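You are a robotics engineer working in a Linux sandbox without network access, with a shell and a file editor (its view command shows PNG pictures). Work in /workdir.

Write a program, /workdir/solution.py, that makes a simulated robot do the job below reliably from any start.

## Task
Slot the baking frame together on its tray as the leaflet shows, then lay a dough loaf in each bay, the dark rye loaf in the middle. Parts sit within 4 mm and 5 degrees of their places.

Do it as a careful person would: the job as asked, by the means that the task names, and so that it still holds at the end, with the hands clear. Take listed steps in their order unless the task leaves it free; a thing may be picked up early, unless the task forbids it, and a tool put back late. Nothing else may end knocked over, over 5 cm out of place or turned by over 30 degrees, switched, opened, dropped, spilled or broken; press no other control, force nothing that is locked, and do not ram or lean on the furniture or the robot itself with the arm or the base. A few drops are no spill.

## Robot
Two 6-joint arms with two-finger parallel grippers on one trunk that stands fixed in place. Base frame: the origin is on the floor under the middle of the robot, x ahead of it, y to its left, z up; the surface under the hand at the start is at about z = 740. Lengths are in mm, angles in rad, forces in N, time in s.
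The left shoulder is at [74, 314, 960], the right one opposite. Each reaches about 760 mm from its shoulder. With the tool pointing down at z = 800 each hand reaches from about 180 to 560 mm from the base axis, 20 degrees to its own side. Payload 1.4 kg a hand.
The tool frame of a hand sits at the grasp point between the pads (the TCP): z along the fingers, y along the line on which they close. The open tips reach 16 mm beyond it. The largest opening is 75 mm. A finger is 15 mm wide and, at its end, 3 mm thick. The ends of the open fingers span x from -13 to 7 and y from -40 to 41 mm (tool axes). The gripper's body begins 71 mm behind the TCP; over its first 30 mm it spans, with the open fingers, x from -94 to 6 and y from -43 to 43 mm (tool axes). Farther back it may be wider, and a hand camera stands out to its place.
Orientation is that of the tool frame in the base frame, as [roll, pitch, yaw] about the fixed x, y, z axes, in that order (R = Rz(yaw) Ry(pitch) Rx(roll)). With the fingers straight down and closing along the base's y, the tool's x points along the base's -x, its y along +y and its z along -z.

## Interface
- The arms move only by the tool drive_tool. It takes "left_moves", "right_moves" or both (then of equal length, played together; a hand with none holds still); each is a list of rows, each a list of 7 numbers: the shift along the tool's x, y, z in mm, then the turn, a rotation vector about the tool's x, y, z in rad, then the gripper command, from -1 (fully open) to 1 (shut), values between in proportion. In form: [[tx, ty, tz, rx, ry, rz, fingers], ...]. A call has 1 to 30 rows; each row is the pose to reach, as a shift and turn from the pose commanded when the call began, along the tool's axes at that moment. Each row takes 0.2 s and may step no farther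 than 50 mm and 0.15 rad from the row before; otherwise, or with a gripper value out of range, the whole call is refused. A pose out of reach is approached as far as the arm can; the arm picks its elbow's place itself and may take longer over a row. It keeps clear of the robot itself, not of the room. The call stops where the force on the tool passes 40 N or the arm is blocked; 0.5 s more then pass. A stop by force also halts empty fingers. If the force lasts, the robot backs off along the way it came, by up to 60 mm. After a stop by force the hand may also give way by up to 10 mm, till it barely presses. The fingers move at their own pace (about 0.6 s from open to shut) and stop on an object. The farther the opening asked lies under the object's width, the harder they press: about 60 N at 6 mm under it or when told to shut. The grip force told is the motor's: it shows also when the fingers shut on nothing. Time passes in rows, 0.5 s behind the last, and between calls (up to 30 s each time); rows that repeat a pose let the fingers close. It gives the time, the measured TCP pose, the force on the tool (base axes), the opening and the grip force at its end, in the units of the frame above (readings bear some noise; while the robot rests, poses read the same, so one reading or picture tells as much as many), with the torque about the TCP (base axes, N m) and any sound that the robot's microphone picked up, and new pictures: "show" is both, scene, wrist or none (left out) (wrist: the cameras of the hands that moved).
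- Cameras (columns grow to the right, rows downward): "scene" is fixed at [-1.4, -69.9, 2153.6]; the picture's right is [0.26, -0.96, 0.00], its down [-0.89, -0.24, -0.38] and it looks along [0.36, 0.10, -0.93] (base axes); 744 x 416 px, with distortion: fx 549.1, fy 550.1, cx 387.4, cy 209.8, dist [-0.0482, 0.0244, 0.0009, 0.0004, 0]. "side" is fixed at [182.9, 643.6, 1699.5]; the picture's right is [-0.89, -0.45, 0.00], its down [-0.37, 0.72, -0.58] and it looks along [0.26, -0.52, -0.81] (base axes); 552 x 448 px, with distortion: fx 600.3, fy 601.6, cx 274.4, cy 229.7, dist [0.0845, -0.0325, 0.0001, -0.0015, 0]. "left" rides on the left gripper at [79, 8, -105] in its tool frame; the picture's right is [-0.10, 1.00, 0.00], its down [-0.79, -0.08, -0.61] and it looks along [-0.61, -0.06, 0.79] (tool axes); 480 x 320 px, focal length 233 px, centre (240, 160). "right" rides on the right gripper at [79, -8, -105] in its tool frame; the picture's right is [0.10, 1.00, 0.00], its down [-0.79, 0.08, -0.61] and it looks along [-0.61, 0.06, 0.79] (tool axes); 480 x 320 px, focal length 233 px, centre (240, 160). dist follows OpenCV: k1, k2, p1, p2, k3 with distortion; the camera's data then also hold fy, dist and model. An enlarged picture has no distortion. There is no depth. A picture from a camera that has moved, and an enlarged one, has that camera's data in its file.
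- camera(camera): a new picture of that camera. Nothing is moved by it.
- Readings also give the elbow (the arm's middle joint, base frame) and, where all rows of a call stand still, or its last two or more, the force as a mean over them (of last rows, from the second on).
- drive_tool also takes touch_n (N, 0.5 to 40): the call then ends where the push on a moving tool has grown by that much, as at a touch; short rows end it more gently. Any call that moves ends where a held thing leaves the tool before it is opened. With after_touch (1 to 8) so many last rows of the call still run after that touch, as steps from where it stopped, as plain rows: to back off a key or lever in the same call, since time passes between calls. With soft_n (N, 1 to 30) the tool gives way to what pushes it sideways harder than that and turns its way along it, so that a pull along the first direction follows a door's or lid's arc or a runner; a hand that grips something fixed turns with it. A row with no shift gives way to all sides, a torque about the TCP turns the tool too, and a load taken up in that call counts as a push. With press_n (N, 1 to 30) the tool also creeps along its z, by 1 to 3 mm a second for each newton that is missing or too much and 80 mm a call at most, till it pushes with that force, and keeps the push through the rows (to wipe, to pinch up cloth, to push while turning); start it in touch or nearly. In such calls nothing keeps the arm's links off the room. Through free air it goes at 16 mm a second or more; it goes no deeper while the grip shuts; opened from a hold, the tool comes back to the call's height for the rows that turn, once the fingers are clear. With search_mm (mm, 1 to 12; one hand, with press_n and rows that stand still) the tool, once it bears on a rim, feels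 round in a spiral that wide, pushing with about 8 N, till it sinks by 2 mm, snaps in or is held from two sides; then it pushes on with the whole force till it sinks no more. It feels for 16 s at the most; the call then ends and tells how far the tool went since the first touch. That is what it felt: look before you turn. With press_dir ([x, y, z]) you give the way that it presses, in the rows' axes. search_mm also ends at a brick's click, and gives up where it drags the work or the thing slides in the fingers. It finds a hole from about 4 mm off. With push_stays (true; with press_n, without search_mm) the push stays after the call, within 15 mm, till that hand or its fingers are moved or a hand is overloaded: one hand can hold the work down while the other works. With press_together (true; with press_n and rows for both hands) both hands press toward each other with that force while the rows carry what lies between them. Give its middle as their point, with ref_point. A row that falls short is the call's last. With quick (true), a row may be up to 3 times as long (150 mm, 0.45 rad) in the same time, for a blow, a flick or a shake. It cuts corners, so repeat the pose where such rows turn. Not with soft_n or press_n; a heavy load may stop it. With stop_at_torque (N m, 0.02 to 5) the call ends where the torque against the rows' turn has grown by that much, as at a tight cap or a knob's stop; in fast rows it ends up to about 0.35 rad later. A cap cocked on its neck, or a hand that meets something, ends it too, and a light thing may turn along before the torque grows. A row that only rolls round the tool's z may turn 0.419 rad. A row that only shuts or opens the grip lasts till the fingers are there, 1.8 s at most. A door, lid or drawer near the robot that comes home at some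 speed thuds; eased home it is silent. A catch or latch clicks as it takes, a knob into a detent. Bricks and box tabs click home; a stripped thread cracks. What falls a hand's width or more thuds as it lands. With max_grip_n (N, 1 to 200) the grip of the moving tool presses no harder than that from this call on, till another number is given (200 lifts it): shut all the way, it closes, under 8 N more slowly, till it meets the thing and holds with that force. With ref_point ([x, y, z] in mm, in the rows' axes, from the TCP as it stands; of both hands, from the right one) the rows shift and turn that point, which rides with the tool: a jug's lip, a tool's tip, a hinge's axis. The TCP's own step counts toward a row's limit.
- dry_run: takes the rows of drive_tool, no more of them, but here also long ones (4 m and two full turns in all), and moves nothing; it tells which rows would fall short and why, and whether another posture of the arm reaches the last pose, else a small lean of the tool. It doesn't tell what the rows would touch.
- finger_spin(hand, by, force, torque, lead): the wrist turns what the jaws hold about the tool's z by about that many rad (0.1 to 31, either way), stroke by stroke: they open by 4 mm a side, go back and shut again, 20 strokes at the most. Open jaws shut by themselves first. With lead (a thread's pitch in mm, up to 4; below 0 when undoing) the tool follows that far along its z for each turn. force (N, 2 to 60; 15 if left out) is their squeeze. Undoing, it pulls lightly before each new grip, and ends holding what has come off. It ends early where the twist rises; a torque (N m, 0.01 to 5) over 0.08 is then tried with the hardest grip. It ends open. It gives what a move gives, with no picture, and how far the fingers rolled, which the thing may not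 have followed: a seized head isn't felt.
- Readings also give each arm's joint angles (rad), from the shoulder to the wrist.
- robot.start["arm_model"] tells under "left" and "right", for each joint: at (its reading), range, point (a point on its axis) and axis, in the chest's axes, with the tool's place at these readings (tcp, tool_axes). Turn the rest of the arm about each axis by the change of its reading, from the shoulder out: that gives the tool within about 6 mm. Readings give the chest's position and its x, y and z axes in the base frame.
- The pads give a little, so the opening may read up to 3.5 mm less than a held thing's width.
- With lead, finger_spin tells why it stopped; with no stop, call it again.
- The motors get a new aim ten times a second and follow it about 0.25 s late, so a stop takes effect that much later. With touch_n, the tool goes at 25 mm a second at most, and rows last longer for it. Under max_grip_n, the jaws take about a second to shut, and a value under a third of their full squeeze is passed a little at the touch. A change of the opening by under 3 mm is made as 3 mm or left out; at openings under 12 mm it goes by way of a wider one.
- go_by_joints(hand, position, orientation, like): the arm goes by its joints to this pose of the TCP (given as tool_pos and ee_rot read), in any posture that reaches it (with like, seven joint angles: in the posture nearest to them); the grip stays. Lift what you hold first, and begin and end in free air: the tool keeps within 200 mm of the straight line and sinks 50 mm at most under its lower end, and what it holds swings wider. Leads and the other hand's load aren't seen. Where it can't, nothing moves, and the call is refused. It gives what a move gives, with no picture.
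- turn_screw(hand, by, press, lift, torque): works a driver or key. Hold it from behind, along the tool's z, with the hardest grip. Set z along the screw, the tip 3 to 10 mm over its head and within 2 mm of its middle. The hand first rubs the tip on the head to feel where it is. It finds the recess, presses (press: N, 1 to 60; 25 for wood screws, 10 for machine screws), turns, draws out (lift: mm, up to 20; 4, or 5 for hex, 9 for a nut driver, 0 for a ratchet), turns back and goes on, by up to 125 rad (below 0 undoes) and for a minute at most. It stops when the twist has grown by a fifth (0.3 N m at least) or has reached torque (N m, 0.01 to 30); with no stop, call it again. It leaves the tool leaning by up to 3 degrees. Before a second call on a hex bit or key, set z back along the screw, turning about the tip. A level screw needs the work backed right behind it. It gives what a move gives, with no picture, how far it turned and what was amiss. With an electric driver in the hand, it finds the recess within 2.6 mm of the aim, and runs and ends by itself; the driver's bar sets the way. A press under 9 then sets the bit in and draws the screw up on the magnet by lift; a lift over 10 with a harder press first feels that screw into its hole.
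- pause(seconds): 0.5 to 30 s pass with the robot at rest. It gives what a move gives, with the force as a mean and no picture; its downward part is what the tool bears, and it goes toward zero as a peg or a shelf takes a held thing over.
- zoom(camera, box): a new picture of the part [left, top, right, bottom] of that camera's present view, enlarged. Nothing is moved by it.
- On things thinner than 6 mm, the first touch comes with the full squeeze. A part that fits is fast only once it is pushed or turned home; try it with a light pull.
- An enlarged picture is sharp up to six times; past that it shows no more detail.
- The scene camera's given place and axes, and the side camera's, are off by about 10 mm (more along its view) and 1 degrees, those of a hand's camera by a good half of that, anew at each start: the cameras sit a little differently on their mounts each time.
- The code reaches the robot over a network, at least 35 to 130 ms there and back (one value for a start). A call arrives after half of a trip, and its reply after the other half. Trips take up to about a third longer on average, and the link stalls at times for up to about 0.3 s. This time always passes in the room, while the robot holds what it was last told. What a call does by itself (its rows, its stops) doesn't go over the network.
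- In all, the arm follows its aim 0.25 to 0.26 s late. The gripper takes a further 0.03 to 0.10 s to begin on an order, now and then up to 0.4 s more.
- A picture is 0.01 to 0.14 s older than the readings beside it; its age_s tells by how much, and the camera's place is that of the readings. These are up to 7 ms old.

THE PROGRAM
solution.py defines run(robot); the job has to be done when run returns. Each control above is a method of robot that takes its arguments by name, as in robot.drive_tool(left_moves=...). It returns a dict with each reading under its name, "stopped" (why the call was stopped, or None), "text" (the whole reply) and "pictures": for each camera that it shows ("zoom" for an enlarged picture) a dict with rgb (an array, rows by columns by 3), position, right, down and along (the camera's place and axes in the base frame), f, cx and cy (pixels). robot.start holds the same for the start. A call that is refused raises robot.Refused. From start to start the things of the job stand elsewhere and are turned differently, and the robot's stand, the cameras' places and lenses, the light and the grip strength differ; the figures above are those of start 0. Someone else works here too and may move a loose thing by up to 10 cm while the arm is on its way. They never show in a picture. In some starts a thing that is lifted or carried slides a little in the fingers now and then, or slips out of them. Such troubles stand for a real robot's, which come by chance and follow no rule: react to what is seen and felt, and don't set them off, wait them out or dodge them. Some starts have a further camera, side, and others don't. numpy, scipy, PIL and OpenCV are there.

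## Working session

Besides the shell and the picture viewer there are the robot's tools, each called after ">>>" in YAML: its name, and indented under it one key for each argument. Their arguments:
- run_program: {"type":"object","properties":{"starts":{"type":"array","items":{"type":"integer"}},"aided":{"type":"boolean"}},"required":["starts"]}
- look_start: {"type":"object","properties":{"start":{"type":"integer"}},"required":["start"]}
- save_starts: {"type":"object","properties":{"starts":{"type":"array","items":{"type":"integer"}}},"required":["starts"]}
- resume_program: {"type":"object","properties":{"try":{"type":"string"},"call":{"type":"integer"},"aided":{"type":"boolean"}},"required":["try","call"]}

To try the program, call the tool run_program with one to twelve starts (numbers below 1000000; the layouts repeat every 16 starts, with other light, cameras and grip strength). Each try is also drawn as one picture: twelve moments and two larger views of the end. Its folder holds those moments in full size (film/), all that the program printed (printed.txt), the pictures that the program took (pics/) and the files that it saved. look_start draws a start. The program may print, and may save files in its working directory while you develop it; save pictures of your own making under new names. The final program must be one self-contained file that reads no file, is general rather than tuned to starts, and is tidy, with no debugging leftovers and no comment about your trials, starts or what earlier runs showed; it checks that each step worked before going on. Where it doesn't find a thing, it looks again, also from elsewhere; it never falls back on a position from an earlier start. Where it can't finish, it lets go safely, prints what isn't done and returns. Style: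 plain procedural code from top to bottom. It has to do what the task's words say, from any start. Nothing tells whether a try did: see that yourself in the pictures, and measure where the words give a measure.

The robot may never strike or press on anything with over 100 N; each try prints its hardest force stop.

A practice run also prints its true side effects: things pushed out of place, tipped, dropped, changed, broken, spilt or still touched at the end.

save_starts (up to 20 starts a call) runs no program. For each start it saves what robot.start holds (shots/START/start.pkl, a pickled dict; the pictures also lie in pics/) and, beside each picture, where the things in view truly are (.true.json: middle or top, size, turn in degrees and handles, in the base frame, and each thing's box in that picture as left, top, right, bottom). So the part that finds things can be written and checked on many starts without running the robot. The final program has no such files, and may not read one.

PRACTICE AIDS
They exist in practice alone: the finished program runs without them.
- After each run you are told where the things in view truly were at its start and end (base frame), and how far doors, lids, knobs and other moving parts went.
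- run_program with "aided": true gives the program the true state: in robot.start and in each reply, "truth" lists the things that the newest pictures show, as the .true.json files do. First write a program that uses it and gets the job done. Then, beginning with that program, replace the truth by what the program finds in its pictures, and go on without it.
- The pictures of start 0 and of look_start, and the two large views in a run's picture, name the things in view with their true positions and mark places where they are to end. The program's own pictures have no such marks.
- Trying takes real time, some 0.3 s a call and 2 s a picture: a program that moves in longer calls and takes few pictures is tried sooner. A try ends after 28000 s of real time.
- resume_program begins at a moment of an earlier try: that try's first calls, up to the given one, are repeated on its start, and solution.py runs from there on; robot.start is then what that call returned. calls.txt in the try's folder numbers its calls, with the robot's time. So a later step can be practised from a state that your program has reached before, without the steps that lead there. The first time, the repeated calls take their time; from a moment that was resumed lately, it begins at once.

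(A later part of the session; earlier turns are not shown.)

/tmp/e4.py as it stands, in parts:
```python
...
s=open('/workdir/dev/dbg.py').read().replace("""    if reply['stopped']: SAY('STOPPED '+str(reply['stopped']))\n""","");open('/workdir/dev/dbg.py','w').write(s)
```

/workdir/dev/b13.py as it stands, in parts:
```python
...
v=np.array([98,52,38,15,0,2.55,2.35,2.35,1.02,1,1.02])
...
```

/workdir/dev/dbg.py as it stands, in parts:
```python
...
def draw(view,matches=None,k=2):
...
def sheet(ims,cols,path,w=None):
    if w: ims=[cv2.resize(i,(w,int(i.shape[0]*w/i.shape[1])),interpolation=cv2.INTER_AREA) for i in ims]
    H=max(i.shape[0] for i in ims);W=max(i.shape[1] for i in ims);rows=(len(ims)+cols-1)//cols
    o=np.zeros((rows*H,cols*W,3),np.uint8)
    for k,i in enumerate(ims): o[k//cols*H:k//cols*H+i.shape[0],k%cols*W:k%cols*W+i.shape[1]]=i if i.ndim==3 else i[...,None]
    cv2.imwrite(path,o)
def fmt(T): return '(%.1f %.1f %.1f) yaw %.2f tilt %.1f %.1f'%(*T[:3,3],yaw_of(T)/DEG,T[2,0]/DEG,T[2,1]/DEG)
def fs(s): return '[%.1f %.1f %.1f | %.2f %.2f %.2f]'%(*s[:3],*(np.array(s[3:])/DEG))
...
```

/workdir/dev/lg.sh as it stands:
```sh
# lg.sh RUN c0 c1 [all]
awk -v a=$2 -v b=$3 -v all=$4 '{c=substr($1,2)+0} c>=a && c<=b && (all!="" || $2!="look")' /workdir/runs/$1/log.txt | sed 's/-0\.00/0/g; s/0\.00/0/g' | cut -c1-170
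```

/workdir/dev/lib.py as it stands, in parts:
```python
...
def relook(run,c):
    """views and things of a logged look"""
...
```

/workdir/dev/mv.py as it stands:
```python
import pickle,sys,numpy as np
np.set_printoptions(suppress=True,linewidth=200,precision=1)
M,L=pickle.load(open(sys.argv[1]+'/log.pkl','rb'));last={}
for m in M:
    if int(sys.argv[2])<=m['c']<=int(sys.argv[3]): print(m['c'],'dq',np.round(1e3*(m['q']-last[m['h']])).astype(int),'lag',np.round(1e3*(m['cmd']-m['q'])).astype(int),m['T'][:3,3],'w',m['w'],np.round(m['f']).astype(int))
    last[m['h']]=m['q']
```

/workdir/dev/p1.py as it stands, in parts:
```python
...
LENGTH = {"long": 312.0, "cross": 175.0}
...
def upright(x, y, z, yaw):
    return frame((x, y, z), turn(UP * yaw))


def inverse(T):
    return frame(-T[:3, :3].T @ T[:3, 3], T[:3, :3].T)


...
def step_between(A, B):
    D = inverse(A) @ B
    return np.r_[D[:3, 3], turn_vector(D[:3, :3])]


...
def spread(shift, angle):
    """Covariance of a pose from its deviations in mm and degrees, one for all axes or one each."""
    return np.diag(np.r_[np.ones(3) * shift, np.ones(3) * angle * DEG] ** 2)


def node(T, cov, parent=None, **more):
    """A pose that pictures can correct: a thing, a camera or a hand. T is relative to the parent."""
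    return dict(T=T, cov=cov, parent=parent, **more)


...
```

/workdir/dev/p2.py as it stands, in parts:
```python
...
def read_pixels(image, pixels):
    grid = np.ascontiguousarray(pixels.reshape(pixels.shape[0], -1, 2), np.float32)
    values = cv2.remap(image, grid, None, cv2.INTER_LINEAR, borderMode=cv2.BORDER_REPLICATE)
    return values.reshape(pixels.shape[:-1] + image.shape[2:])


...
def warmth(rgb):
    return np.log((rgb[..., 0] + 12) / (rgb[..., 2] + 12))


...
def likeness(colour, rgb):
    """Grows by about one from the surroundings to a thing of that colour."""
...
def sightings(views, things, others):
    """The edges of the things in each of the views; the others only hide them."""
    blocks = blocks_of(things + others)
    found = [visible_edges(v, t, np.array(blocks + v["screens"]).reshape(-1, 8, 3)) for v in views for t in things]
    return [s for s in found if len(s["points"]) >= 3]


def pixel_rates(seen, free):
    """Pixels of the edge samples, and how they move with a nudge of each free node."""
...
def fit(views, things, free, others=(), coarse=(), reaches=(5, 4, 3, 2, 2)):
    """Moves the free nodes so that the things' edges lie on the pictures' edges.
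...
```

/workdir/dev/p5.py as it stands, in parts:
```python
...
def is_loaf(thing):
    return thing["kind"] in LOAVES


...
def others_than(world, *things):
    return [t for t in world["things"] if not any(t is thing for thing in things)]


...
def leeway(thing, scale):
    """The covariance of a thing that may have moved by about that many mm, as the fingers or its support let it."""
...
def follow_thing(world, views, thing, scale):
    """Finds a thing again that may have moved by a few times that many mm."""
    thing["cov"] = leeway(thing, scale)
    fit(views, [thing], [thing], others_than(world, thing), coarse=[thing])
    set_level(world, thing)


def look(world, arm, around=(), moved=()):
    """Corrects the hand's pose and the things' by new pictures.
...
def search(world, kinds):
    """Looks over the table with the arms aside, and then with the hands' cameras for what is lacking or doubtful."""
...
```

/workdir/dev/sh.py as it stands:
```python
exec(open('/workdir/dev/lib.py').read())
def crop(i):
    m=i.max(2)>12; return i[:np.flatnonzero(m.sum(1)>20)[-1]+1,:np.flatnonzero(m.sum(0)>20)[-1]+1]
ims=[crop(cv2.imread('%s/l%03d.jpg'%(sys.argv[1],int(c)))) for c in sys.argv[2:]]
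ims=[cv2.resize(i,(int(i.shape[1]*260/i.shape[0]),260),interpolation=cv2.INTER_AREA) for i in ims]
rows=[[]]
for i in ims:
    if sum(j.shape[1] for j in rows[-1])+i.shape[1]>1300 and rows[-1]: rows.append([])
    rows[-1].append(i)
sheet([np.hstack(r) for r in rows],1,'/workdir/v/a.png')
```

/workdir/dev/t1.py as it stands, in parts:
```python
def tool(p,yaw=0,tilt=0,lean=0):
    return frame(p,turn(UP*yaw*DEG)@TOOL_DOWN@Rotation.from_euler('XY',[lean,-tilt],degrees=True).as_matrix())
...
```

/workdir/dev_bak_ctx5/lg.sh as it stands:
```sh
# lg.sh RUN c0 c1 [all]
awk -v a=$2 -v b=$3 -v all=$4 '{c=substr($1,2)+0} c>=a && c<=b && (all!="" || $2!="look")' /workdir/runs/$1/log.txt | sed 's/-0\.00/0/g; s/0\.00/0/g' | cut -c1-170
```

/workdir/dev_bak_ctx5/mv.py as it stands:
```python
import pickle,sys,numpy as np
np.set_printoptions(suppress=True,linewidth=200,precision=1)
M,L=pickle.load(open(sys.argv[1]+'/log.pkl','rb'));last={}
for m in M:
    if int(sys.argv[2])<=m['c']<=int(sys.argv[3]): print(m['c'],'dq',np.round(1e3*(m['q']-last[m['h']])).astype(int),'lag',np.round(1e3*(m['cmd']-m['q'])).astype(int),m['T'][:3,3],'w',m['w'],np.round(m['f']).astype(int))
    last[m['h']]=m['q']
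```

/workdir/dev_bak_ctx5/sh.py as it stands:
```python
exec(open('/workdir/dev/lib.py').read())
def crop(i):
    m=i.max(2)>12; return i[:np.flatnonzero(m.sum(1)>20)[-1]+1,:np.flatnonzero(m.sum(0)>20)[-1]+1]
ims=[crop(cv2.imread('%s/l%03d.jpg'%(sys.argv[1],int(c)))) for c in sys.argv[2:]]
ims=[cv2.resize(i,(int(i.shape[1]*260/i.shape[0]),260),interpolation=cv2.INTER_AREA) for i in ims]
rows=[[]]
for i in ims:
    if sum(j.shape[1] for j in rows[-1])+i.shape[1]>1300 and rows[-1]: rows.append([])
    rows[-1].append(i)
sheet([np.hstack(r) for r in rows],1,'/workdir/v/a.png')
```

View /workdir/v/a.png

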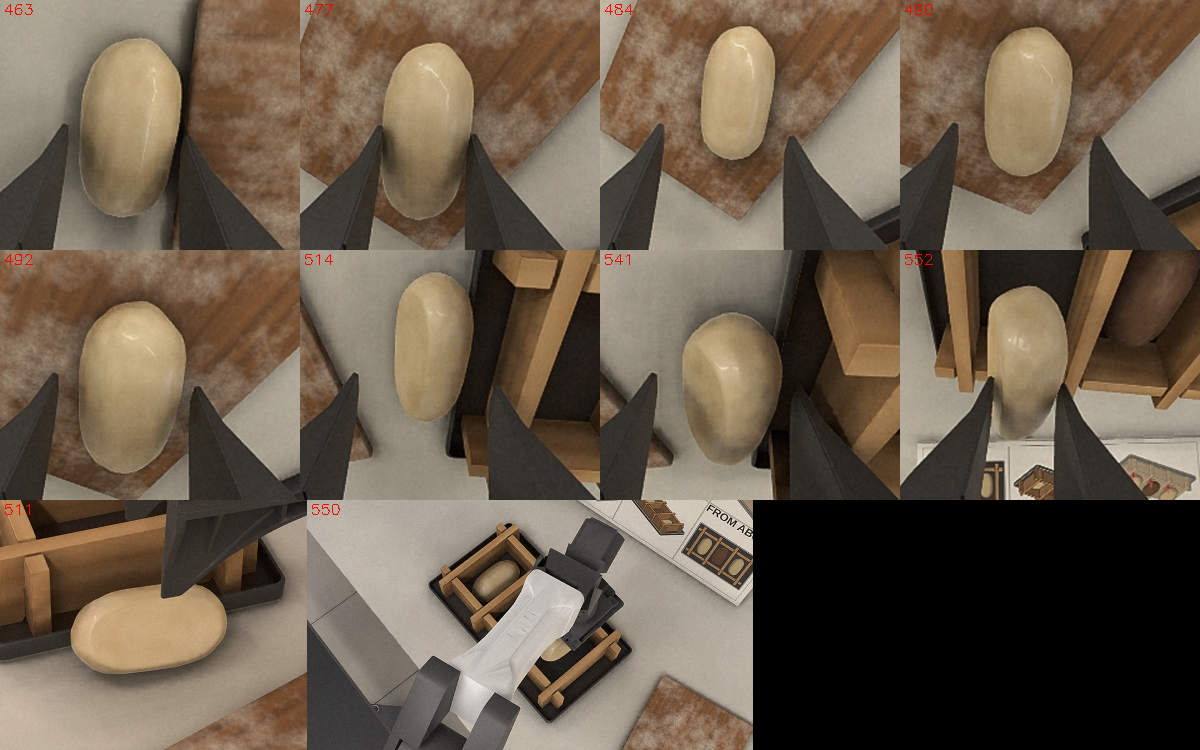

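```bash
cd /workdir; cat > dev/slips.py <<'E'
import pickle,glob,re,numpy as np,sys
W=[];tot={'b':0,'l':0}
for r in sorted(glob.glob('runs/0*')):
    if r[5:8]<(sys.argv[1] if sys.argv[1:] else '011') or r[5:8] in('020','021'): continue
    try: mv,_=pickle.load(open(r+'/log.pkl','rb'));log=open(r+'/log.txt').read().split('\n')
    except Exception: continue
    cur=None
    for l in log:
        m=re.match(r'c(\d+) grip miss',l)
        if m:
            c=int(m[1]);g=[x for x in mv if x['c']==c+1]
            if not g: continue
            cur=g[0];k='l' if cur['w']>25 else 'b';tot[k]+=1
            if k=='l': W.append(cur['w'])
        m=re.match(r'c(\d+) DROPPED',l)
        if m and cur:
            e=[x for x in mv if x['c']<=int(m[1]) and x['h']==cur['h']][-1]
            t={int(x.split()[0]):x.split()[1] for x in open(r+'/calls.txt') if x[0].isdigit()}
            print(r[5:],k,'w%.1f'%cur['w'],'calls',int(m[1])-cur['c'],'t',t[cur['c']],t[int(m[1])],'d',(e['T']-cur['T'])[:3,3].round())
print(tot,np.histogram(W,[30,40,43,44,45,46,47,48,49,53]))
E
python dev/slips.py
```

```text
012_start2 b w11.5 calls 3 t 300.8 309.9 d [ -42. -477.   81.]
013_start34 l w46.3 calls 1 t 482.2 485.7 d [-1. -1. 62.]
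013_start34 l w47.0 calls 1 t 658.6 661.9 d [10.  1. 92.]
013_start34 l w48.2 calls 1 t 714.5 717.4 d [10.  1. 60.]
013_start34 l w47.7 calls 1 t 765.4 768.9 d [ 8.  0. 74.]
013_start34 l w44.7 calls 1 t 815.8 819.5 d [ -6.   0. 111.]
013_start44 b w18.4 calls 0 t 634.6 634.6 d [0. 0. 0.]
014_start41 l w48.5 calls 1 t 168.4 171.8 d [ 6.  2. 74.]
014_start41 l w49.8 calls 1 t 205.3 208.2 d [ 3. -1. 64.]
014_start41 l w47.9 calls 1 t 244.6 248.3 d [ 7. -2. 94.]
014_start44 l w51.3 calls 1 t 154.1 157.5 d [ 7.  0. 71.]
014_start44 l w50.5 calls 1 t 187.7 190.9 d [ 7. -3. 51.]
014_start44 l w48.1 calls 1 t 222.3 225.3 d [ 8. -0. 57.]
014_start44 l w45.2 calls 1 t 381.4 385.7 d [  6.  -3. 106.]
014_start50 l w51.1 calls 4 t 188.4 196.0 d [  2.  -1. 103.]
014_start50 l w52.2 calls 1 t 228.4 231.4 d [ 7. -1. 38.]
014_start50 l w48.2 calls 1 t 266.1 269.2 d [-0.  0. 45.]
015_start33 l w46.2 calls 4 t 708.6 719.8 d [  89. -315.  108.]
015_start34 l w45.6 calls 2 t 425.1 436.4 d [-117.  412.  102.]
015_start38 l w45.6 calls 1 t 705.7 709.4 d [ 1.  1. 82.]
015_start43 b w11.4 calls 1 t 372.9 376.4 d [-0. -0. 71.]
018_start60 b w11.6 calls 1 t 278.1 281.3 d [ 5. -0. 71.]
018_start60 b w11.6 calls 2 t 385.4 392.9 d [ -21. -238.  112.]
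022_start108 l w41.6 calls 1 t 657.3 660.8 d [ 8.  1. 89.]
022_start118 b w11.5 calls 1 t 265.4 268.8 d [ 1.  2. 84.]
022_start118 l w48.4 calls 2 t 801.1 808.1 d [-21. 149.  96.]
022_start118 l w36.3 calls 1 t 848.7 851.3 d [ 4.  3. 23.]
{'b': 210, 'l': 132} (array([ 1,  7,  6, 18, 62, 10,  4,  5,  5]), array([30, 40, 43, 44, 45, 46, 47, 48, 49, 53]))
```

```bash
cd /workdir; python - <<'E'
import pickle,glob,re,numpy as np
for r in sorted(glob.glob('runs/0*')):
    if r[5:8]<'015' : continue
    try: mv,_=pickle.load(open(r+'/log.pkl','rb'));log=open(r+'/log.txt').read()
    except Exception: continue
    o=''
    for c,gm in re.findall(r'c(\d+) grip miss (\S+)',log):
        g=[x for x in mv if int(c)<x['c']<=int(c)+3]
        if g and 25<g[0]['w']<53: o+=' %.1f>%.1f'%(g[0]['w'],[x for x in g if x['h']==g[0]['h']][-1]['w'])
    print(r[5:],o)
E
```

```text
015_start33  45.6>45.6 45.4>45.4 45.4>45.4 46.2>31.3
015_start34  45.6>27.2 45.5>45.5
015_start38  45.9>45.9 46.2>46.2 45.4>45.4 45.6>32.8 42.3>43.4
015_start41  45.5>45.5 44.9>44.9
015_start43  45.0>45.0
015_start44  45.4>45.4 45.6>45.4
018_start57  45.0>45.0 45.0>45.0 41.9>42.2 45.9>45.9 45.3>45.3 45.6>45.6
018_start59 
018_start60 
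018_start66  45.5>45.5 45.9>45.9 44.2>44.2 45.2>45.2
020_start10 
020_start59 
021_start10  45.3>45.3 45.5>45.5 47.6>47.6
021_start59 
022_start107  45.2>45.2 45.2>45.2
022_start108  45.4>45.4 45.4>45.4 41.6>28.2 40.3>40.3 46.1>46.1
022_start109  45.1>45.1 44.8>44.8 45.1>45.1 45.1>45.1
022_start110  45.2>45.2 45.2>45.2 45.4>45.4 45.4>45.4 45.8>45.8
022_start111  40.8>40.8 45.3>45.3 45.9>45.9 45.0>45.0 45.3>45.3
022_start112  44.8>44.8 45.6>45.6 45.2>44.8 44.8>44.8 44.8>44.8 44.8>44.8
022_start118  45.6>45.6 45.9>45.9 44.6>44.6 48.4>21.7 36.3>22.9 40.0>33.2
022_start120  46.2>46.2 45.6>45.6 45.6>45.6 45.9>45.9 45.9>45.9
```

```bash
cd /workdir; sh dev/lg.sh 022_start107 0 28 1 | cut -c1-130; sh dev/lg.sh 022_start107 84 130 1 | cut -c1-110; ls runs/022_start107/l0[0-2]*.jpg | xargs -n1 basename | tr '\n' ' '
```

```text
c6 found tray 0.78 0.71 (289.9 -110.4 740.0) yaw 86.10 tilt 0.0 0.0
c6 found long 0.75 0.94 (455.4 -130.2 740.0) yaw 97.79 tilt 0.0 0.0
c6 found long 0.71 0.92 (525.6 -83.1 740.0) yaw 89.89 tilt 0.0 0.0
c6 found cross 0.71 0.89 (269.6 350.1 740.0) yaw 36.11 tilt 0.0 0.0
c6 found cross 0.71 0.88 (330.3 261.6 740.0) yaw 177.35 tilt 0.0 0.0
c6 found cross 0.77 0.80 (356.4 194.6 740.0) yaw 170.45 tilt 0.0 0.0
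c6 found cross 0.67 0.78 (292.2 134.2 740.0) yaw 13.06 tilt 0.0 0.0
c8 found rye 1.06 0.85 (141.1 -486.8 747.9) yaw 9.00 tilt 0.6 -2.7
c8 found white 1.15 0.83 (292.3 -324.6 745.8) yaw 2.42 tilt -1.5 -0.7
c8 found white 1.11 0.83 (430.4 -467.1 747.9) yaw 54.59 tilt 2.0 -0.5
c8   look 50/54 66/72 212/233 24/24 t:0.69 l:0.94 l:0.95 c:0.89 c:0.88 c:0.90 c:0.83 r:0.85 w:0.83 w:0.83
c11   look 213/284 l d[-16.0 -39.9 -0.7 | 1.44 -2.79 2.02]
c13   look 277/320 l d[0.9 2.2 2.6 | -0.08 -0.21 0.20]
c15   look 483/503 l d[2.6 -2.2 -0.2 | 0.68 0.45 0.32]
c17   look 285/307 l d[-1.3 -0.2 -0.1 | -0.38 -0.08 0.17]
c22   look 326/392 r d[24.5 -27.0 -4.2 | 0.09 -0.36 1.33]
c24   look 353/357 r d[0.9 -0.4 0.6 | -0.02 0.57 0.10]
c26   look 255/267 r d[0.8 1.8 -0.1 | -0.15 0.06 -0.34]
c28   look 425/439 r d[2.4 1.1 -0.5 | 0.06 0.48 -0.19]
c28 == long -63.5 R0(u-0 t-0)
c87   look 366/436 638/697 281/311 r d[-0.0 -0.1 0.2 | 0.03 0.19 0.15] l:0.76
c87 in hand [3.5 -0.1 3.4 | -0.01 -1.91 -0.17] w11.6
c92   look 386/464 529/591 253/276 r d[0.5 -0.0 0.2 | -0.04 0.04 0.02]
c92 z764 miss 1.1 [-0.7 -0.2 -1.7 | 0.11 -0.09 -0.13]
c103   look 405/478 511/570 234/254 r d[-0.5 0.6 0.0 | -0.06 -0.10 0]
c103 z749 miss 5.2 [4.5 -2.1 1.9 | -0.43 -1.26 -0.04]
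c113   look 397/480 514/571 210/233 r d[-0.4 0.1 0.1 | -0.05 -0.12 0.01]
c113 z749 miss 4.9 [4.2 -1.9 2.1 | -0.41 -1.18 -0.04]
c123   look 398/482 515/573 216/236 r d[-0.2 -0.1 0.1 | -0.03 -0.06 0.02]
c123 z749 miss 4.7 [4.0 -2.0 2.4 | -0.47 -1.15 -0.02]
c123 PUT FAILED
c128   look 346/433 637/703 285/303 r d[-0.2 -0.7 -0.6 | 0.24 0.09 -0.04] l:0.79
c128 in hand [2.8 -0.1 5.4 | 0.06 -3.20 -0.23] w11.6
l008.jpg l011.jpg l013.jpg l015.jpg l017.jpg l022.jpg l024.jpg l026.jpg l028.jpg 
```

```bash
cd /workdir; python dev/mv.py runs/022_start107 93 100; python dev/sh.py runs/022_start107 8 103 861; python - <<'E'
exec(open('/workdir/dev/lib.py').read())
mv,lk=pickle.load(open('runs/022_start107/log.pkl','rb'))
for c in (8,28,70,103,188,861):
    L=[l for l in lk if l['c']==c][-1]
    print(c,[(k[0],fmt(T)) for k,T,h in L['things'] if k in('tray','long')])
E
```

```text
93 dq [  8  51  20 -92  -4  -4] lag [ 2 15 11  0 -8 -4] [ 229.7 -122.5  786. ] w 11.6 [ 1 -2  4]
94 dq [-6 -1  0  1  2  2] lag [-1 -2  2 19  0  0] [ 230.5 -123.3  786.3] w 11.6 [-1 -1 -2]
95 dq [1 0 0 2 1 0] lag [ 0 -3  3 27  2  2] [ 230.1 -123.3  786.3] w 11.6 [-1  0 -1]
96 dq [ 1 -1  0  0  0 -4] lag [ 0 -2  3 38  2 -3] [ 229.7 -123.1  786.4] w 11.6 [ 0  0 -1]
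97 dq [-1  0  0  1 -1  2] lag [  2  -3   3  41 -10   1] [ 229.9 -123.6  786.4] w 11.6 [ 0  0 -1]
98 dq [2 0 0 0 2 0] lag [-1 -3  3 41  0  3] [ 229.3 -123.   786.5] w 11.6 [ 1  2 -1]
99 dq [ 2  0  0  2 -4  0] lag [ -1  -3   3  40 -11   2] [ 229.  -123.1  786.5] w 11.6 [ 0  1 -1]
100 dq [-4  0  1 -2  4  0] lag [-2 -3  2 42 -2  3] [ 229.8 -123.6  786.5] w 11.6 [ 1  2 -1]
8 [('t', '(291.8 -109.3 740.0) yaw 86.19 tilt 0.0 0.0'), ('l', '(458.5 -128.4 740.0) yaw 97.76 tilt -0.0 -0.0'), ('l', '(529.5 -81.8 740.0) yaw 89.86 tilt -0.0 -0.0')]
28 [('t', '(292.4 -109.4 740.0) yaw 86.17 tilt 0.0 0.0'), ('l', '(458.4 -128.5 740.0) yaw 97.76 tilt 0.0 -0.0'), ('l', '(529.2 -81.9 740.0) yaw 89.74 tilt 0.0 -0.0')]
70 [('t', '(291.9 -109.1 740.0) yaw 86.21 tilt 0.0 0.0'), ('l', '(355.6 -113.1 744.0) yaw 86.24 tilt 0.0 0.0'), ('l', '(529.6 -81.9 740.0) yaw 89.90 tilt -0.0 -0.0')]
103 [('t', '(291.8 -109.2 740.0) yaw 86.22 tilt 0.0 0.0'), ('l', '(355.6 -113.3 744.0) yaw 86.24 tilt -0.0 -0.0'), ('l', '(231.0 -100.7 749.4) yaw 86.20 tilt 1.3 -0.4')]
188 [('t', '(291.8 -109.3 740.0) yaw 86.22 tilt 0.0 0.0'), ('l', '(355.6 -113.5 744.0) yaw 86.22 tilt -0.0 -0.0'), ('l', '(228.3 -105.3 744.0) yaw 85.54 tilt 0.0 0.0')]
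861 [('t', '(292.8 -109.8 740.0) yaw 86.03 tilt 0.1 -0.0'), ('l', '(363.7 -113.2 744.0) yaw 88.73 tilt -0.0 0.0'), ('l', '(232.3 -107.7 744.0) yaw 85.95 tilt 0.0 0.0')]
```

View /workdir/v/a.png

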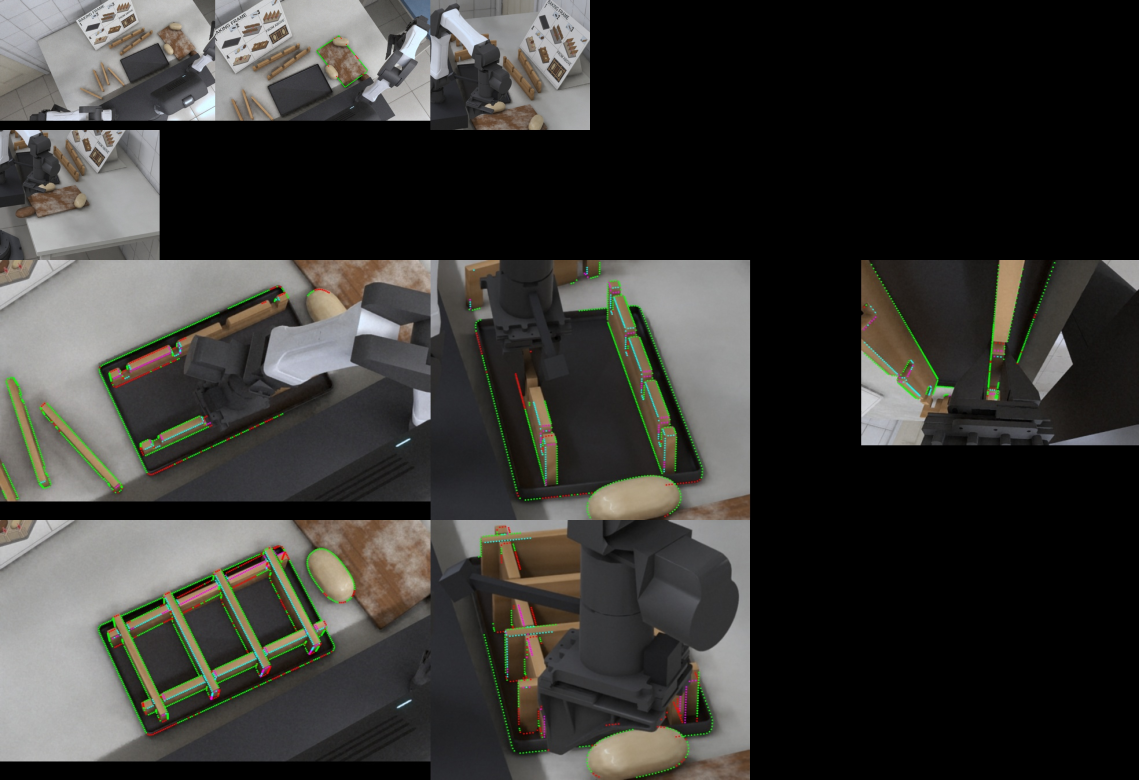

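```bash
cd /workdir; cat > /tmp/t2.py <<'E'
exec(open('/workdir/dev/lib.py').read())
run='runs/022_start107';ims=[]
for c in (103,188,861):
    views,things=relook(run,c)
    for t in things: t['level']=abs(t['T'][2,2])>.99999 and not is_loaf(t);t['cov']=leeway(t,2)
    fit(views,things,things[:1],reaches=(2,));a=[ '%d/%d'%(v['found'],v['shown']) for v in views]
    if c==188: ims.append(draw(views[0],k=2))
    cams=[v['camera'] for v in views];T0=[n['T'] for n in cams+things]
    for n in cams: n['cov']=spread((8,8,15),.7)
    fit(views,things,cams+things);fit(views,things,cams+things)
    print(c,a,['%d/%d'%(v['found'],v['shown']) for v in views])
    for n,T in zip(cams+things,T0):
        if n.get('kind','cam') in('cam','long','tray'): print('  ',n.get('kind','cam'),fs(step_between(T,n['T'])))
    if c==188: ims.append(np.clip(cv2.resize(views[0]['image'][:,:,::-1],None,fx=2,fy=2)*1.3,0,255).astype(np.uint8))
print(ims[0].shape)
sheet([i[60:460,250:1050] for i in ims],1,'v/a.png')
E
python /tmp/t2.py
```

```text
103 ['405/478', '511/570', '234/254'] ['430/475', '542/575', '243/261']
   cam [6.4 -3.3 -2.1 | -0.18 -0.24 -0.01]
   cam [-1.3 -5.3 1.8 | -0.13 0.04 0.10]
   cam [-0.2 1.9 -0.1 | 0.14 0.12 0.37]
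   tray [0.3 -0.3 -0.0 | -0.00 -0.00 -0.04]
   long [-0.0 -0.2 0.0 | 0.00 0.00 -0.04]
   long [-1.9 0.5 -1.1 | 0.19 1.97 0.04]
188 ['378/445', '610/677', '315/325'] ['386/442', '628/676', '310/322']
   cam [7.6 -0.5 -2.7 | -0.06 -0.27 0.03]
   cam [-2.6 -2.3 3.3 | -0.06 0.08 0.03]
   cam [0.2 0.1 -0.7 | 0.01 0.04 -0.05]
   tray [-0.2 -0.3 -0.0 | 0.00 -0.00 -0.06]
   long [-0.3 -0.2 0.0 | -0.00 0.00 -0.05]
   long [-0.4 0.4 0.0 | 0.00 0.00 0.30]
861 ['604/769', '386/518'] ['657/782', '438/506']
   cam [16.3 3.0 -0.6 | 0.08 -0.61 0.03]
   cam [-6.4 4.5 7.4 | 0.11 0.18 -0.18]
   tray [0.2 0.0 -0.0 | 0.00 -0.00 0.26]
   long [-0.2 0.5 0.0 | 0.00 0.00 0.22]
   long [2.1 1.2 0.0 | -0.00 0.00 0.00]
(834, 1488, 3)
```

View /workdir/v/a.png

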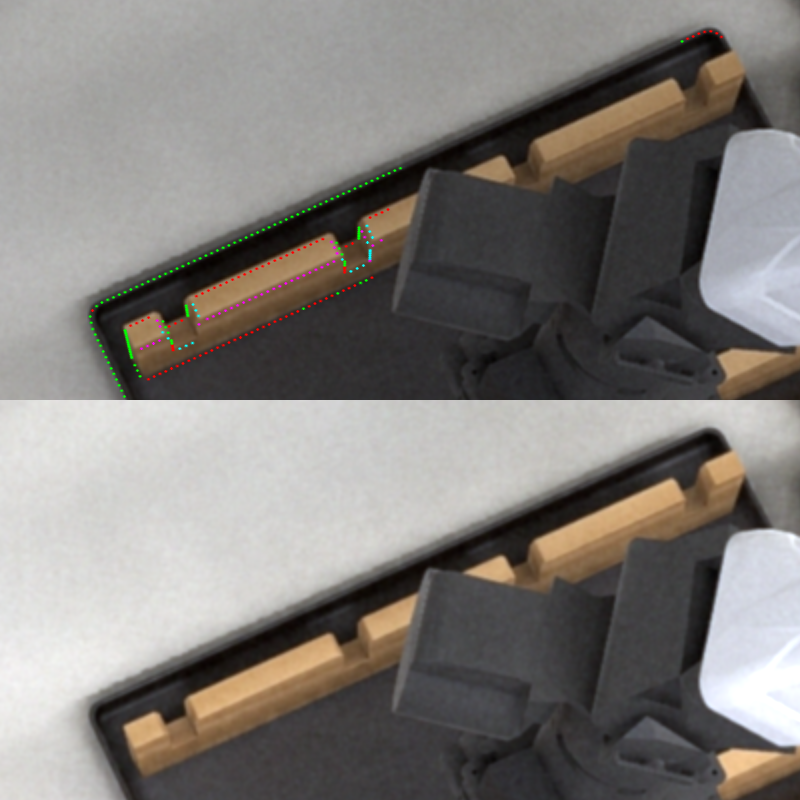

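```bash
cd /workdir; cat > dev/c6.py <<'E'
exec(open('/workdir/dev/lib.py').read())
import re
def disagreement(run,cams=None):
    log=open(run+'/log.txt').read();out=[]
    cs=[int(c) for c in re.findall(r'c(\d+) left at',log)]
    for c in (cs[1],cs[4]):
        views,things=relook(run,c)
        if len(views)<3: return 'no side'
        if cams:
            for v,T in zip(views,cams(c)): v['camera']['T']=T
        res=[]
        for v in views[:2]:
            ts=[dict(t,level=True) for t in things if t['kind']=='tray' or abs(t['T'][2,3]-744)<.5]
            for t in ts: t['cov']=leeway(t,2)
            fit([v],ts,ts);fit([v],ts,ts);res.append(ts)
        d=np.array([(a['T']-b['T'])[:2,3] for a,b in zip(*res) if a['kind']!='tray' and min(a['found'],b['found'])>40]).reshape(-1,2)
        out.append('tray %s boards %s'%((res[0][0]['T']-res[1][0]['T'])[:2,3].round(1),np.median(d,0).round(1)))
    return ' | '.join(out)
if __name__=='__main__':
  for run in sys.argv[1:]:
    print(run[5:],re.search(r'look(.*?) t:',open(run+'/log.txt').read())[1],disagreement(run))
E
python dev/c6.py runs/022* runs/021* runs/018_start57 runs/018_start66 2>&1 | grep -v Warn
```

```text
  return _methods._mean(a, axis=axis, dtype=dtype,
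  ret = um.true_divide(
022_start107  50/54 66/72 212/233 24/24 tray [-1.   1.3] boards [ 1.5 -1. ] | tray [ 0.9 -0.4] boards [nan nan]
022_start108  23/23 66/70 568/576 29/31 tray [0.8 0.8] boards [ 0.5 -0.6] | tray [1.  0.6] boards [ 0.7 -0.9]
022_start109  15/15 68/70 28/28 24/25 tray [-3.6  0.7] boards [-0.1 -0.3] | tray [-0.6 -0.8] boards [-0.2 -0.4]
022_start110  71/75 21/26 16/16 22/22 tray [ 0.3 -1.1] boards [0.5 0.2] | tray [ 0.6 -1.1] boards [0.7 0.2]
022_start111  24/24 76/83 619/635 366/382 tray [ 0.  -0.1] boards [0.2 0.8] | tray [-0.1 -0.7] boards [0.2 0.5]
022_start112  14/15 19/20 30/30 90/92 tray [0.6 0.5] boards [ 0.4 -0.4] | tray [0.5 0.4] boards [ 0.4 -0.5]
022_start118  19/19 71/74 576/590 26/30 tray [0.1 0.7] boards [-0.1 -1.3] | tray [-0.1  0.4] boards [-0.2 -0.9]
022_start120  20/20 104/109 432/443 257/270 tray [-0.2  0.3] boards [-0.5 -0.4] | tray [-0.1  0.3] boards [-0.5 -0.2]
021_start10  17/17 58/61 18/21 18/22 tray [-0.8 -0.5] boards [-2.6 -1.8] | tray [-3.4 -0.5] boards [-2.4 -1.4]
Traceback (most recent call last):
  File "/workdir/dev/c6.py", line 21, in <module>
    print(run[5:],re.search(r'look(.*?) t:',open(run+'/log.txt').read())[1],disagreement(run))
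                                                                            ~~~~~~~~~~~~^^^^^
  File "/workdir/dev/c6.py", line 6, in disagreement
    for c in (cs[1],cs[4]):
                    ~~^^^
IndexError: list index out of range
```

```bash
cd /workdir; cat > dev/c7.py <<'E'
exec(open('/workdir/dev/c6.py').read().split("if __name__")[0])
for run in sys.argv[1:]:
    M,L=pickle.load(open(run+'/log.pkl','rb'));log=open(run+'/log.txt').read()
    cs=sorted(set(int(c) for c in re.findall(r'c(\d+) (?:left at|in hand|z\d+ miss|seated)',log)));last=[int(c) for c in re.findall(r'c(\d+) left at',log)][4]
    base=spread((12,12,20),1.0);cam=None;H={}
    for c in [c for c in cs if c<=last]:
        views,things=relook(run,c)
        if len(views)<3: continue
        cam=cam or dict(views[1]['camera'],cov=base);views[1]['camera']=cam;T0=cam['T']
        l=[l for l in L if l['c']==c][-1];tool=node(l['tool'],spread(.7,.15));views[2]['camera']=node(inverse(tool['T'])@views[2]['camera']['T'],None,tool)
        for t,(k,T,h) in zip(things,l['things']):
            t['level']=abs(t['T'][2,2])>.99999 and not is_loaf(t)
            if h: t.update(parent=tool,T=inverse(tool['T'])@T)
            t['cov']=leeway(t,.6)
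        cov=fit(views,things,[cam,tool]+things)[:6,:6]
        cam['cov']=np.linalg.inv(.6*np.linalg.inv(cov)+.4*np.linalg.inv(base));H[c]=[views[0]['camera']['T'],cam['T']]
        if len(H)<5 or len(H)%8==0: print(c,fs(step_between(T0,cam['T'])),['%d/%d'%(v['found'],v['shown']) for v in views])
    print(run,disagreement(run),'\n   ->',disagreement(run,H.get))
E
python dev/c7.py runs/022_start107 2>&1 | grep -v -i "warn\|return\|ret =" & python dev/c7.py runs/021_start10 runs/022_start118 > /tmp/o2 2>&1; wait; grep -v -i "warn\|return\|ret =" /tmp/o2
```

```text
46 [-1.0 -1.9 2.1 | -0.05 0.04 0.07] ['342/383', '489/515', '284/295']
51 [-1.5 -0.9 -0.0 | -0.02 0.03 -0.06] ['362/410', '447/462', '217/225']
58 [-1.0 -1.2 0.4 | -0.03 0.02 -0.03] ['363/410', '416/428', '203/211']
64 [-0.6 -0.6 0.5 | -0.01 0.01 -0.02] ['366/412', '420/432', '204/209']
103 [0.3 -0.3 -0.4 | -0.01 -0.00 0.03] ['441/480', '527/567', '195/233']
169 [0.4 1.1 0.4 | 0.03 -0.01 -0.02] ['379/417', '655/701', '250/292']
232 [0.5 -0.9 -0.7 | -0.02 -0.02 -0.01] ['387/414', '187/223', '211/232']
296 [0.1 0.2 0.2 | 0.01 -0.00 -0.01] ['511/557', '548/625', '329/337']
335 [-0.9 0.6 -0.5 | 0.02 0.02 -0.06] ['215/276', '552/590', '274/280']
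444 [0.4 -0.2 -0.9 | -0.00 -0.02 -0.02] ['373/401', '261/305', '338/366']
runs/022_start107 tray [-1.   1.3] boards [ 1.5 -1. ] | tray [ 0.9 -0.4] boards [nan nan] 
   -> tray [-2.2  0.5] boards [ 0.3 -1.3] | tray [-0.1 -0.1] boards [nan nan]
88 [4.1 8.0 -7.6 | 0.20 -0.10 0.10] ['388/471', '291/292', '243/253']
117 [-0.0 -6.2 10.1 | -0.19 -0.02 0.21] ['485/541', '620/635', '249/263']
123 [1.9 -2.3 1.0 | -0.07 -0.06 0.03] ['501/532', '577/585', '245/260']
134 [1.3 -0.6 0.5 | -0.02 -0.04 0.01] ['502/543', '565/572', '235/247']
168 [0.1 0.2 -0.1 | 0.00 -0.00 0.01] ['571/609', '536/541', '297/320']
239 [0.2 0.5 0.5 | 0.01 -0.01 -0.02] ['587/617', '334/344', '382/432']
413 [0.0 0.1 -0.4 | 0.00 0.00 -0.00] ['552/597', '396/424', '472/514']
runs/021_start10 tray [-0.8 -0.5] boards [-2.6 -1.8] | tray [-3.4 -0.5] boards [-2.4 -1.4] 
   -> tray [0.3 0.3] boards [-0.9 -0.8] | tray [-1.8  0.9] boards [-0.5 -0.3]
45 [-0.5 -2.2 0.2 | -0.11 0.01 0.04] ['431/434', '588/596', '247/256']
52 [0.4 -0.8 -0.0 | -0.04 -0.02 -0.01] ['410/412', '416/423', '287/291']
63 [0.2 -0.0 0.2 | -0.00 -0.01 -0.01] ['387/388', '381/385', '270/278']
69 [0.3 0.4 0.1 | 0.02 -0.01 0.02] ['363/365', '590/615', '304/319']
103 [0.3 0.0 -0.0 | -0.00 -0.02 0.01] ['382/396', '563/583', '294/325']
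229 [0.0 -0.3 0.1 | -0.02 -0.00 -0.01] ['273/280', '635/661', '434/451']
288 [-0.2 0.1 0.1 | 0.01 0.01 0.00] ['331/333', '745/756', '613/635']
runs/022_start118 tray [0.1 0.7] boards [-0.1 -1.3] | tray [-0.1  0.4] boards [-0.2 -0.9] 
   -> tray [0.  0.4] boards [-0.1 -1.5] | tray [-0.1  0.8] boards [-0.  -0.4]
```

```bash
cd /workdir; sh dev/lg.sh 022_start107 820 861 1 | cut -c1-140; cat > /tmp/t2.py <<'E'
exec(open('/workdir/dev/lib.py').read())
run='runs/022_start107';ims=[]
views,things=relook(run,861)
for t in things: t['level']=True
W=dict(things=things,planks=[]);t=things[1];T0=t['T']
true=things[2]['T']@upright(0,-127,0,0)
for T in (T0,true):
  for vs in (views,views[:1],views[1:]):
    t['T']=T;follow_thing(W,vs,t,3);print(fs(step_between(true,t['T'])),int(t['found']),int(t['shown']))
t['T']=true;t['cov']=leeway(t,.5);fit(views,[t],[t],others_than(W,t));print(fs(step_between(true,t['T'])),int(t['found']),int(t['shown']))
a=draw(views[0],k=2)[60:460,300:1150];b=cv2.resize((likeness('wood',views[0]['image'])*255).astype(np.uint8),None,fx=2,fy=2)[60:460,300:1150]
sheet([a,b],1,'v/a.png')
E
python /tmp/t2.py
```

```text
c821   look 531/615 327/438 358/384 l d[-0.4 0.2 -0.3 | -0.03 0.04 -0.04]
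c821 seated [-1.7 0.8 1.7 | 0.08 0.22 0.13]
c827   look 561/639 325/434 400/445 l d[0.8 -0.3 -0.1 | 0.05 0.01 0.10] c:0.89
c827 left at [1.9 -0.8 0.0 | 0 0 0.22]
c827 == drag R0(u20 t-8)[-2.0 0.3 0.0 | 0.02 -0.01 0.87]
c832   look 467/564 602/944 517/592 r d[-0.9 -1.4 0.5 | 0.16 0.04 0.16] c:0.85
c834   look 535/563 r d[0.4 -0.4 -0.3 | 0.03 0.01 0.04]
c836   look 482/503 r d[0.1 -0.1 -0.3 | 0.04 -0.05 0]
c836 grip miss 1.0
c848   look 538/592 451/639 474/508 r d[-0.9 -0.1 -0.2 | 0.11 -0.08 0.04]
c848 z745 miss 1.0 [1.0 -0.2 -0.1 | -0.13 -0.08 -0.02]
c854   look 497/627 618/816 445/599 r d[0.2 0.7 0.0 | 0 0.01 -0.11] c:0.90 l:0.53 l:0.88 c:0.90 c:0.93 c:0.89
c861   look 604/768 387/517
c861 inspect l(1.6 -7.5 2.7) l(-2.1 -3.0 -0.1) c(-1.0 -0.4 -0.0) c(-1.1 -0.7 0.5) c(-1.1 -0.8 0.5) c(-1.5 -1.1 0.5) w(inf inf inf) r(inf inf
c861 == drag L0(u20 t-0)[-1.5 -1.1 0.0 | 0 0 0.47]
[-1.8 -49.4 0.0 | 0.00 0.00 179.98] 96 106
[-3.6 -49.3 0.0 | -0.00 -0.00 -179.97] 74 76
[-1.8 -49.7 0.0 | 0.00 0.00 179.95] 27 27
[1.7 -0.3 0.0 | -0.00 0.00 0.13] 9 98
[1.8 -0.5 0.0 | -0.00 0.00 0.20] 8 79
[-0.0 -0.0 0.0 | -0.00 0.00 -0.00] 0 18
[0.0 -0.0 -0.0 | 0.00 0.00 0.00] 4 99
```

View /workdir/v/a.png

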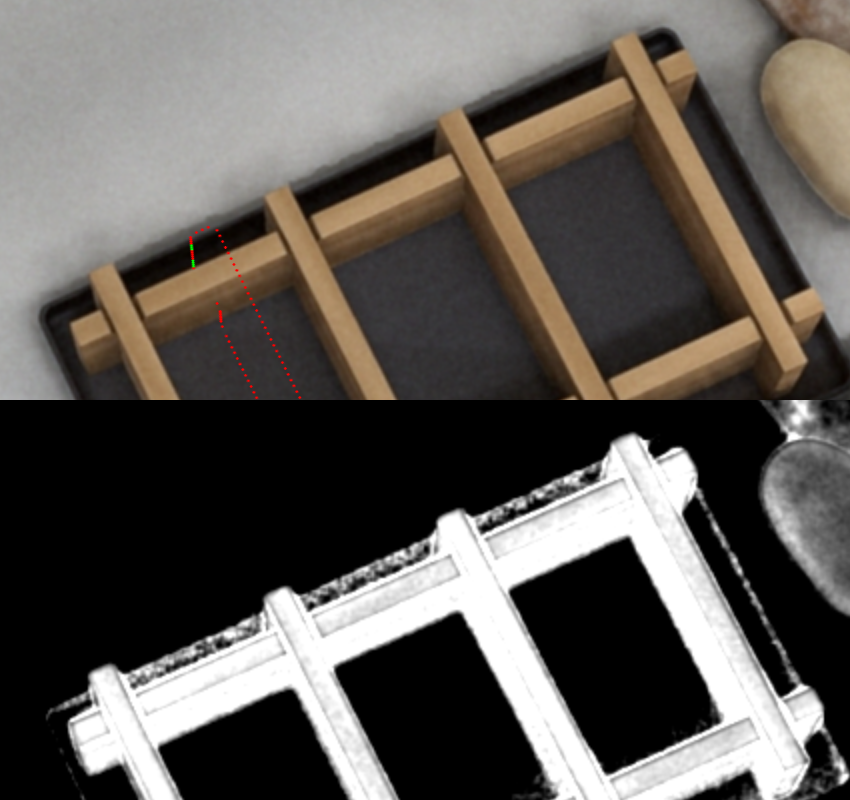

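```bash
cd /workdir; cat > /tmp/t2.py <<'E'
exec(open('/workdir/dev/lib.py').read())
import re
views,things=relook('runs/022_start107',861)
im=views[0]['image']
for x,y in ((370,175),(530,105),(200,245),(400,215),(640,260),(700,180)): print((x,y),im[(y+60)//2,(x+300)//2].round())
# darkest wood just inside matched outline vs. warm stuff just outside
for run in sorted(glob.glob('runs/022*'))+['runs/018_start57','runs/021_start10']:
    log=open(run+'/log.txt').read();c=[int(c) for c in re.findall(r'c(\d+) left at',log)][-1 if '107' not in run else -3]
    views,things=relook(run,c);o=''
    for t in things: t['cov']=spread(.1,.01)
    for v in views:
        S=sightings([v],[t for t in things if t['kind'] in LENGTH],[t for t in things if t['kind'] not in LENGTH])
        if not S: continue
        p=np.vstack([pixel_rates(s,[])[0][s['outline']] for s in S]);n=np.vstack([s['normals'][s['outline']] for s in S])
        a=read_pixels(v['image'],p-4*n);b=read_pixels(v['image'],p+4*n);a=a[warmth(a)>.3];b=b[(warmth(b)>.2)&(b[:,0]<30)]
        o+=' | in R %s w%.2f out %d R %s'%(np.percentile(a[:,0],[1,5]).round(),np.median(warmth(a[a[:,0]<=np.percentile(a[:,0],5)])),len(b),np.percentile(b[:,0],[50]).round() if len(b) else '')
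    print(run[14:],o)
E
python /tmp/t2.py
```

```text
(370, 175) [15. 10.  7.]
(530, 105) [18. 13. 14.]
(200, 245) [13.  8.  7.]
(400, 215) [111.  85.  57.]
(640, 260) [53. 50. 52.]
(700, 180) [181. 149. 110.]
107  | in R [42. 53.] w0.63 out 134 R [18.] | in R [29. 40.] w0.60 out 64 R [24.] | in R [23. 33.] w0.64 out 64 R [22.]
108  | in R [50. 56.] w0.55 out 75 R [15.] | in R [20. 51.] w0.56 out 115 R [21.] | in R [32. 47.] w0.51 out 86 R [21.]
109  | in R [28. 37.] w0.53 out 227 R [17.] | in R [18. 25.] w0.55 out 178 R [14.] | in R [22. 39.] w0.57 out 81 R [16.]
110  | in R [47. 50.] w0.61 out 186 R [17.] | in R [20. 39.] w0.64 out 117 R [20.] | in R [27. 33.] w0.61 out 79 R [18.]
111  | in R [40. 47.] w0.49 out 142 R [21.] | in R [18. 32.] w0.61 out 182 R [19.] | in R [27. 42.] w0.59 out 76 R [20.]
112  | in R [34. 43.] w0.48 out 145 R [19.] | in R [25. 31.] w0.55 out 192 R [17.] | in R [38. 44.] w0.62 out 62 R [25.]
118  | in R [37. 52.] w0.56 out 80 R [21.] | in R [36. 60.] w0.58 out 120 R [24.] | in R [26. 33.] w0.55 out 77 R [18.]
120  | in R [30. 76.] w0.53 out 70 R [25.] | in R [40. 53.] w0.58 out 55 R [22.] | in R [33. 48.] w0.61 out 48 R [20.]
57  | in R [32. 38.] w0.56 out 85 R [10.] | in R [22. 36.] w0.56 out 179 R [16.] | in R [29. 43.] w0.62 out 40 R [20.]
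10  | in R [29. 37.] w0.56 out 299 R [16.] | in R [48. 57.] w0.50 out 27 R [28.] | in R [12. 40.] w0.59 out 88 R [18.]
```

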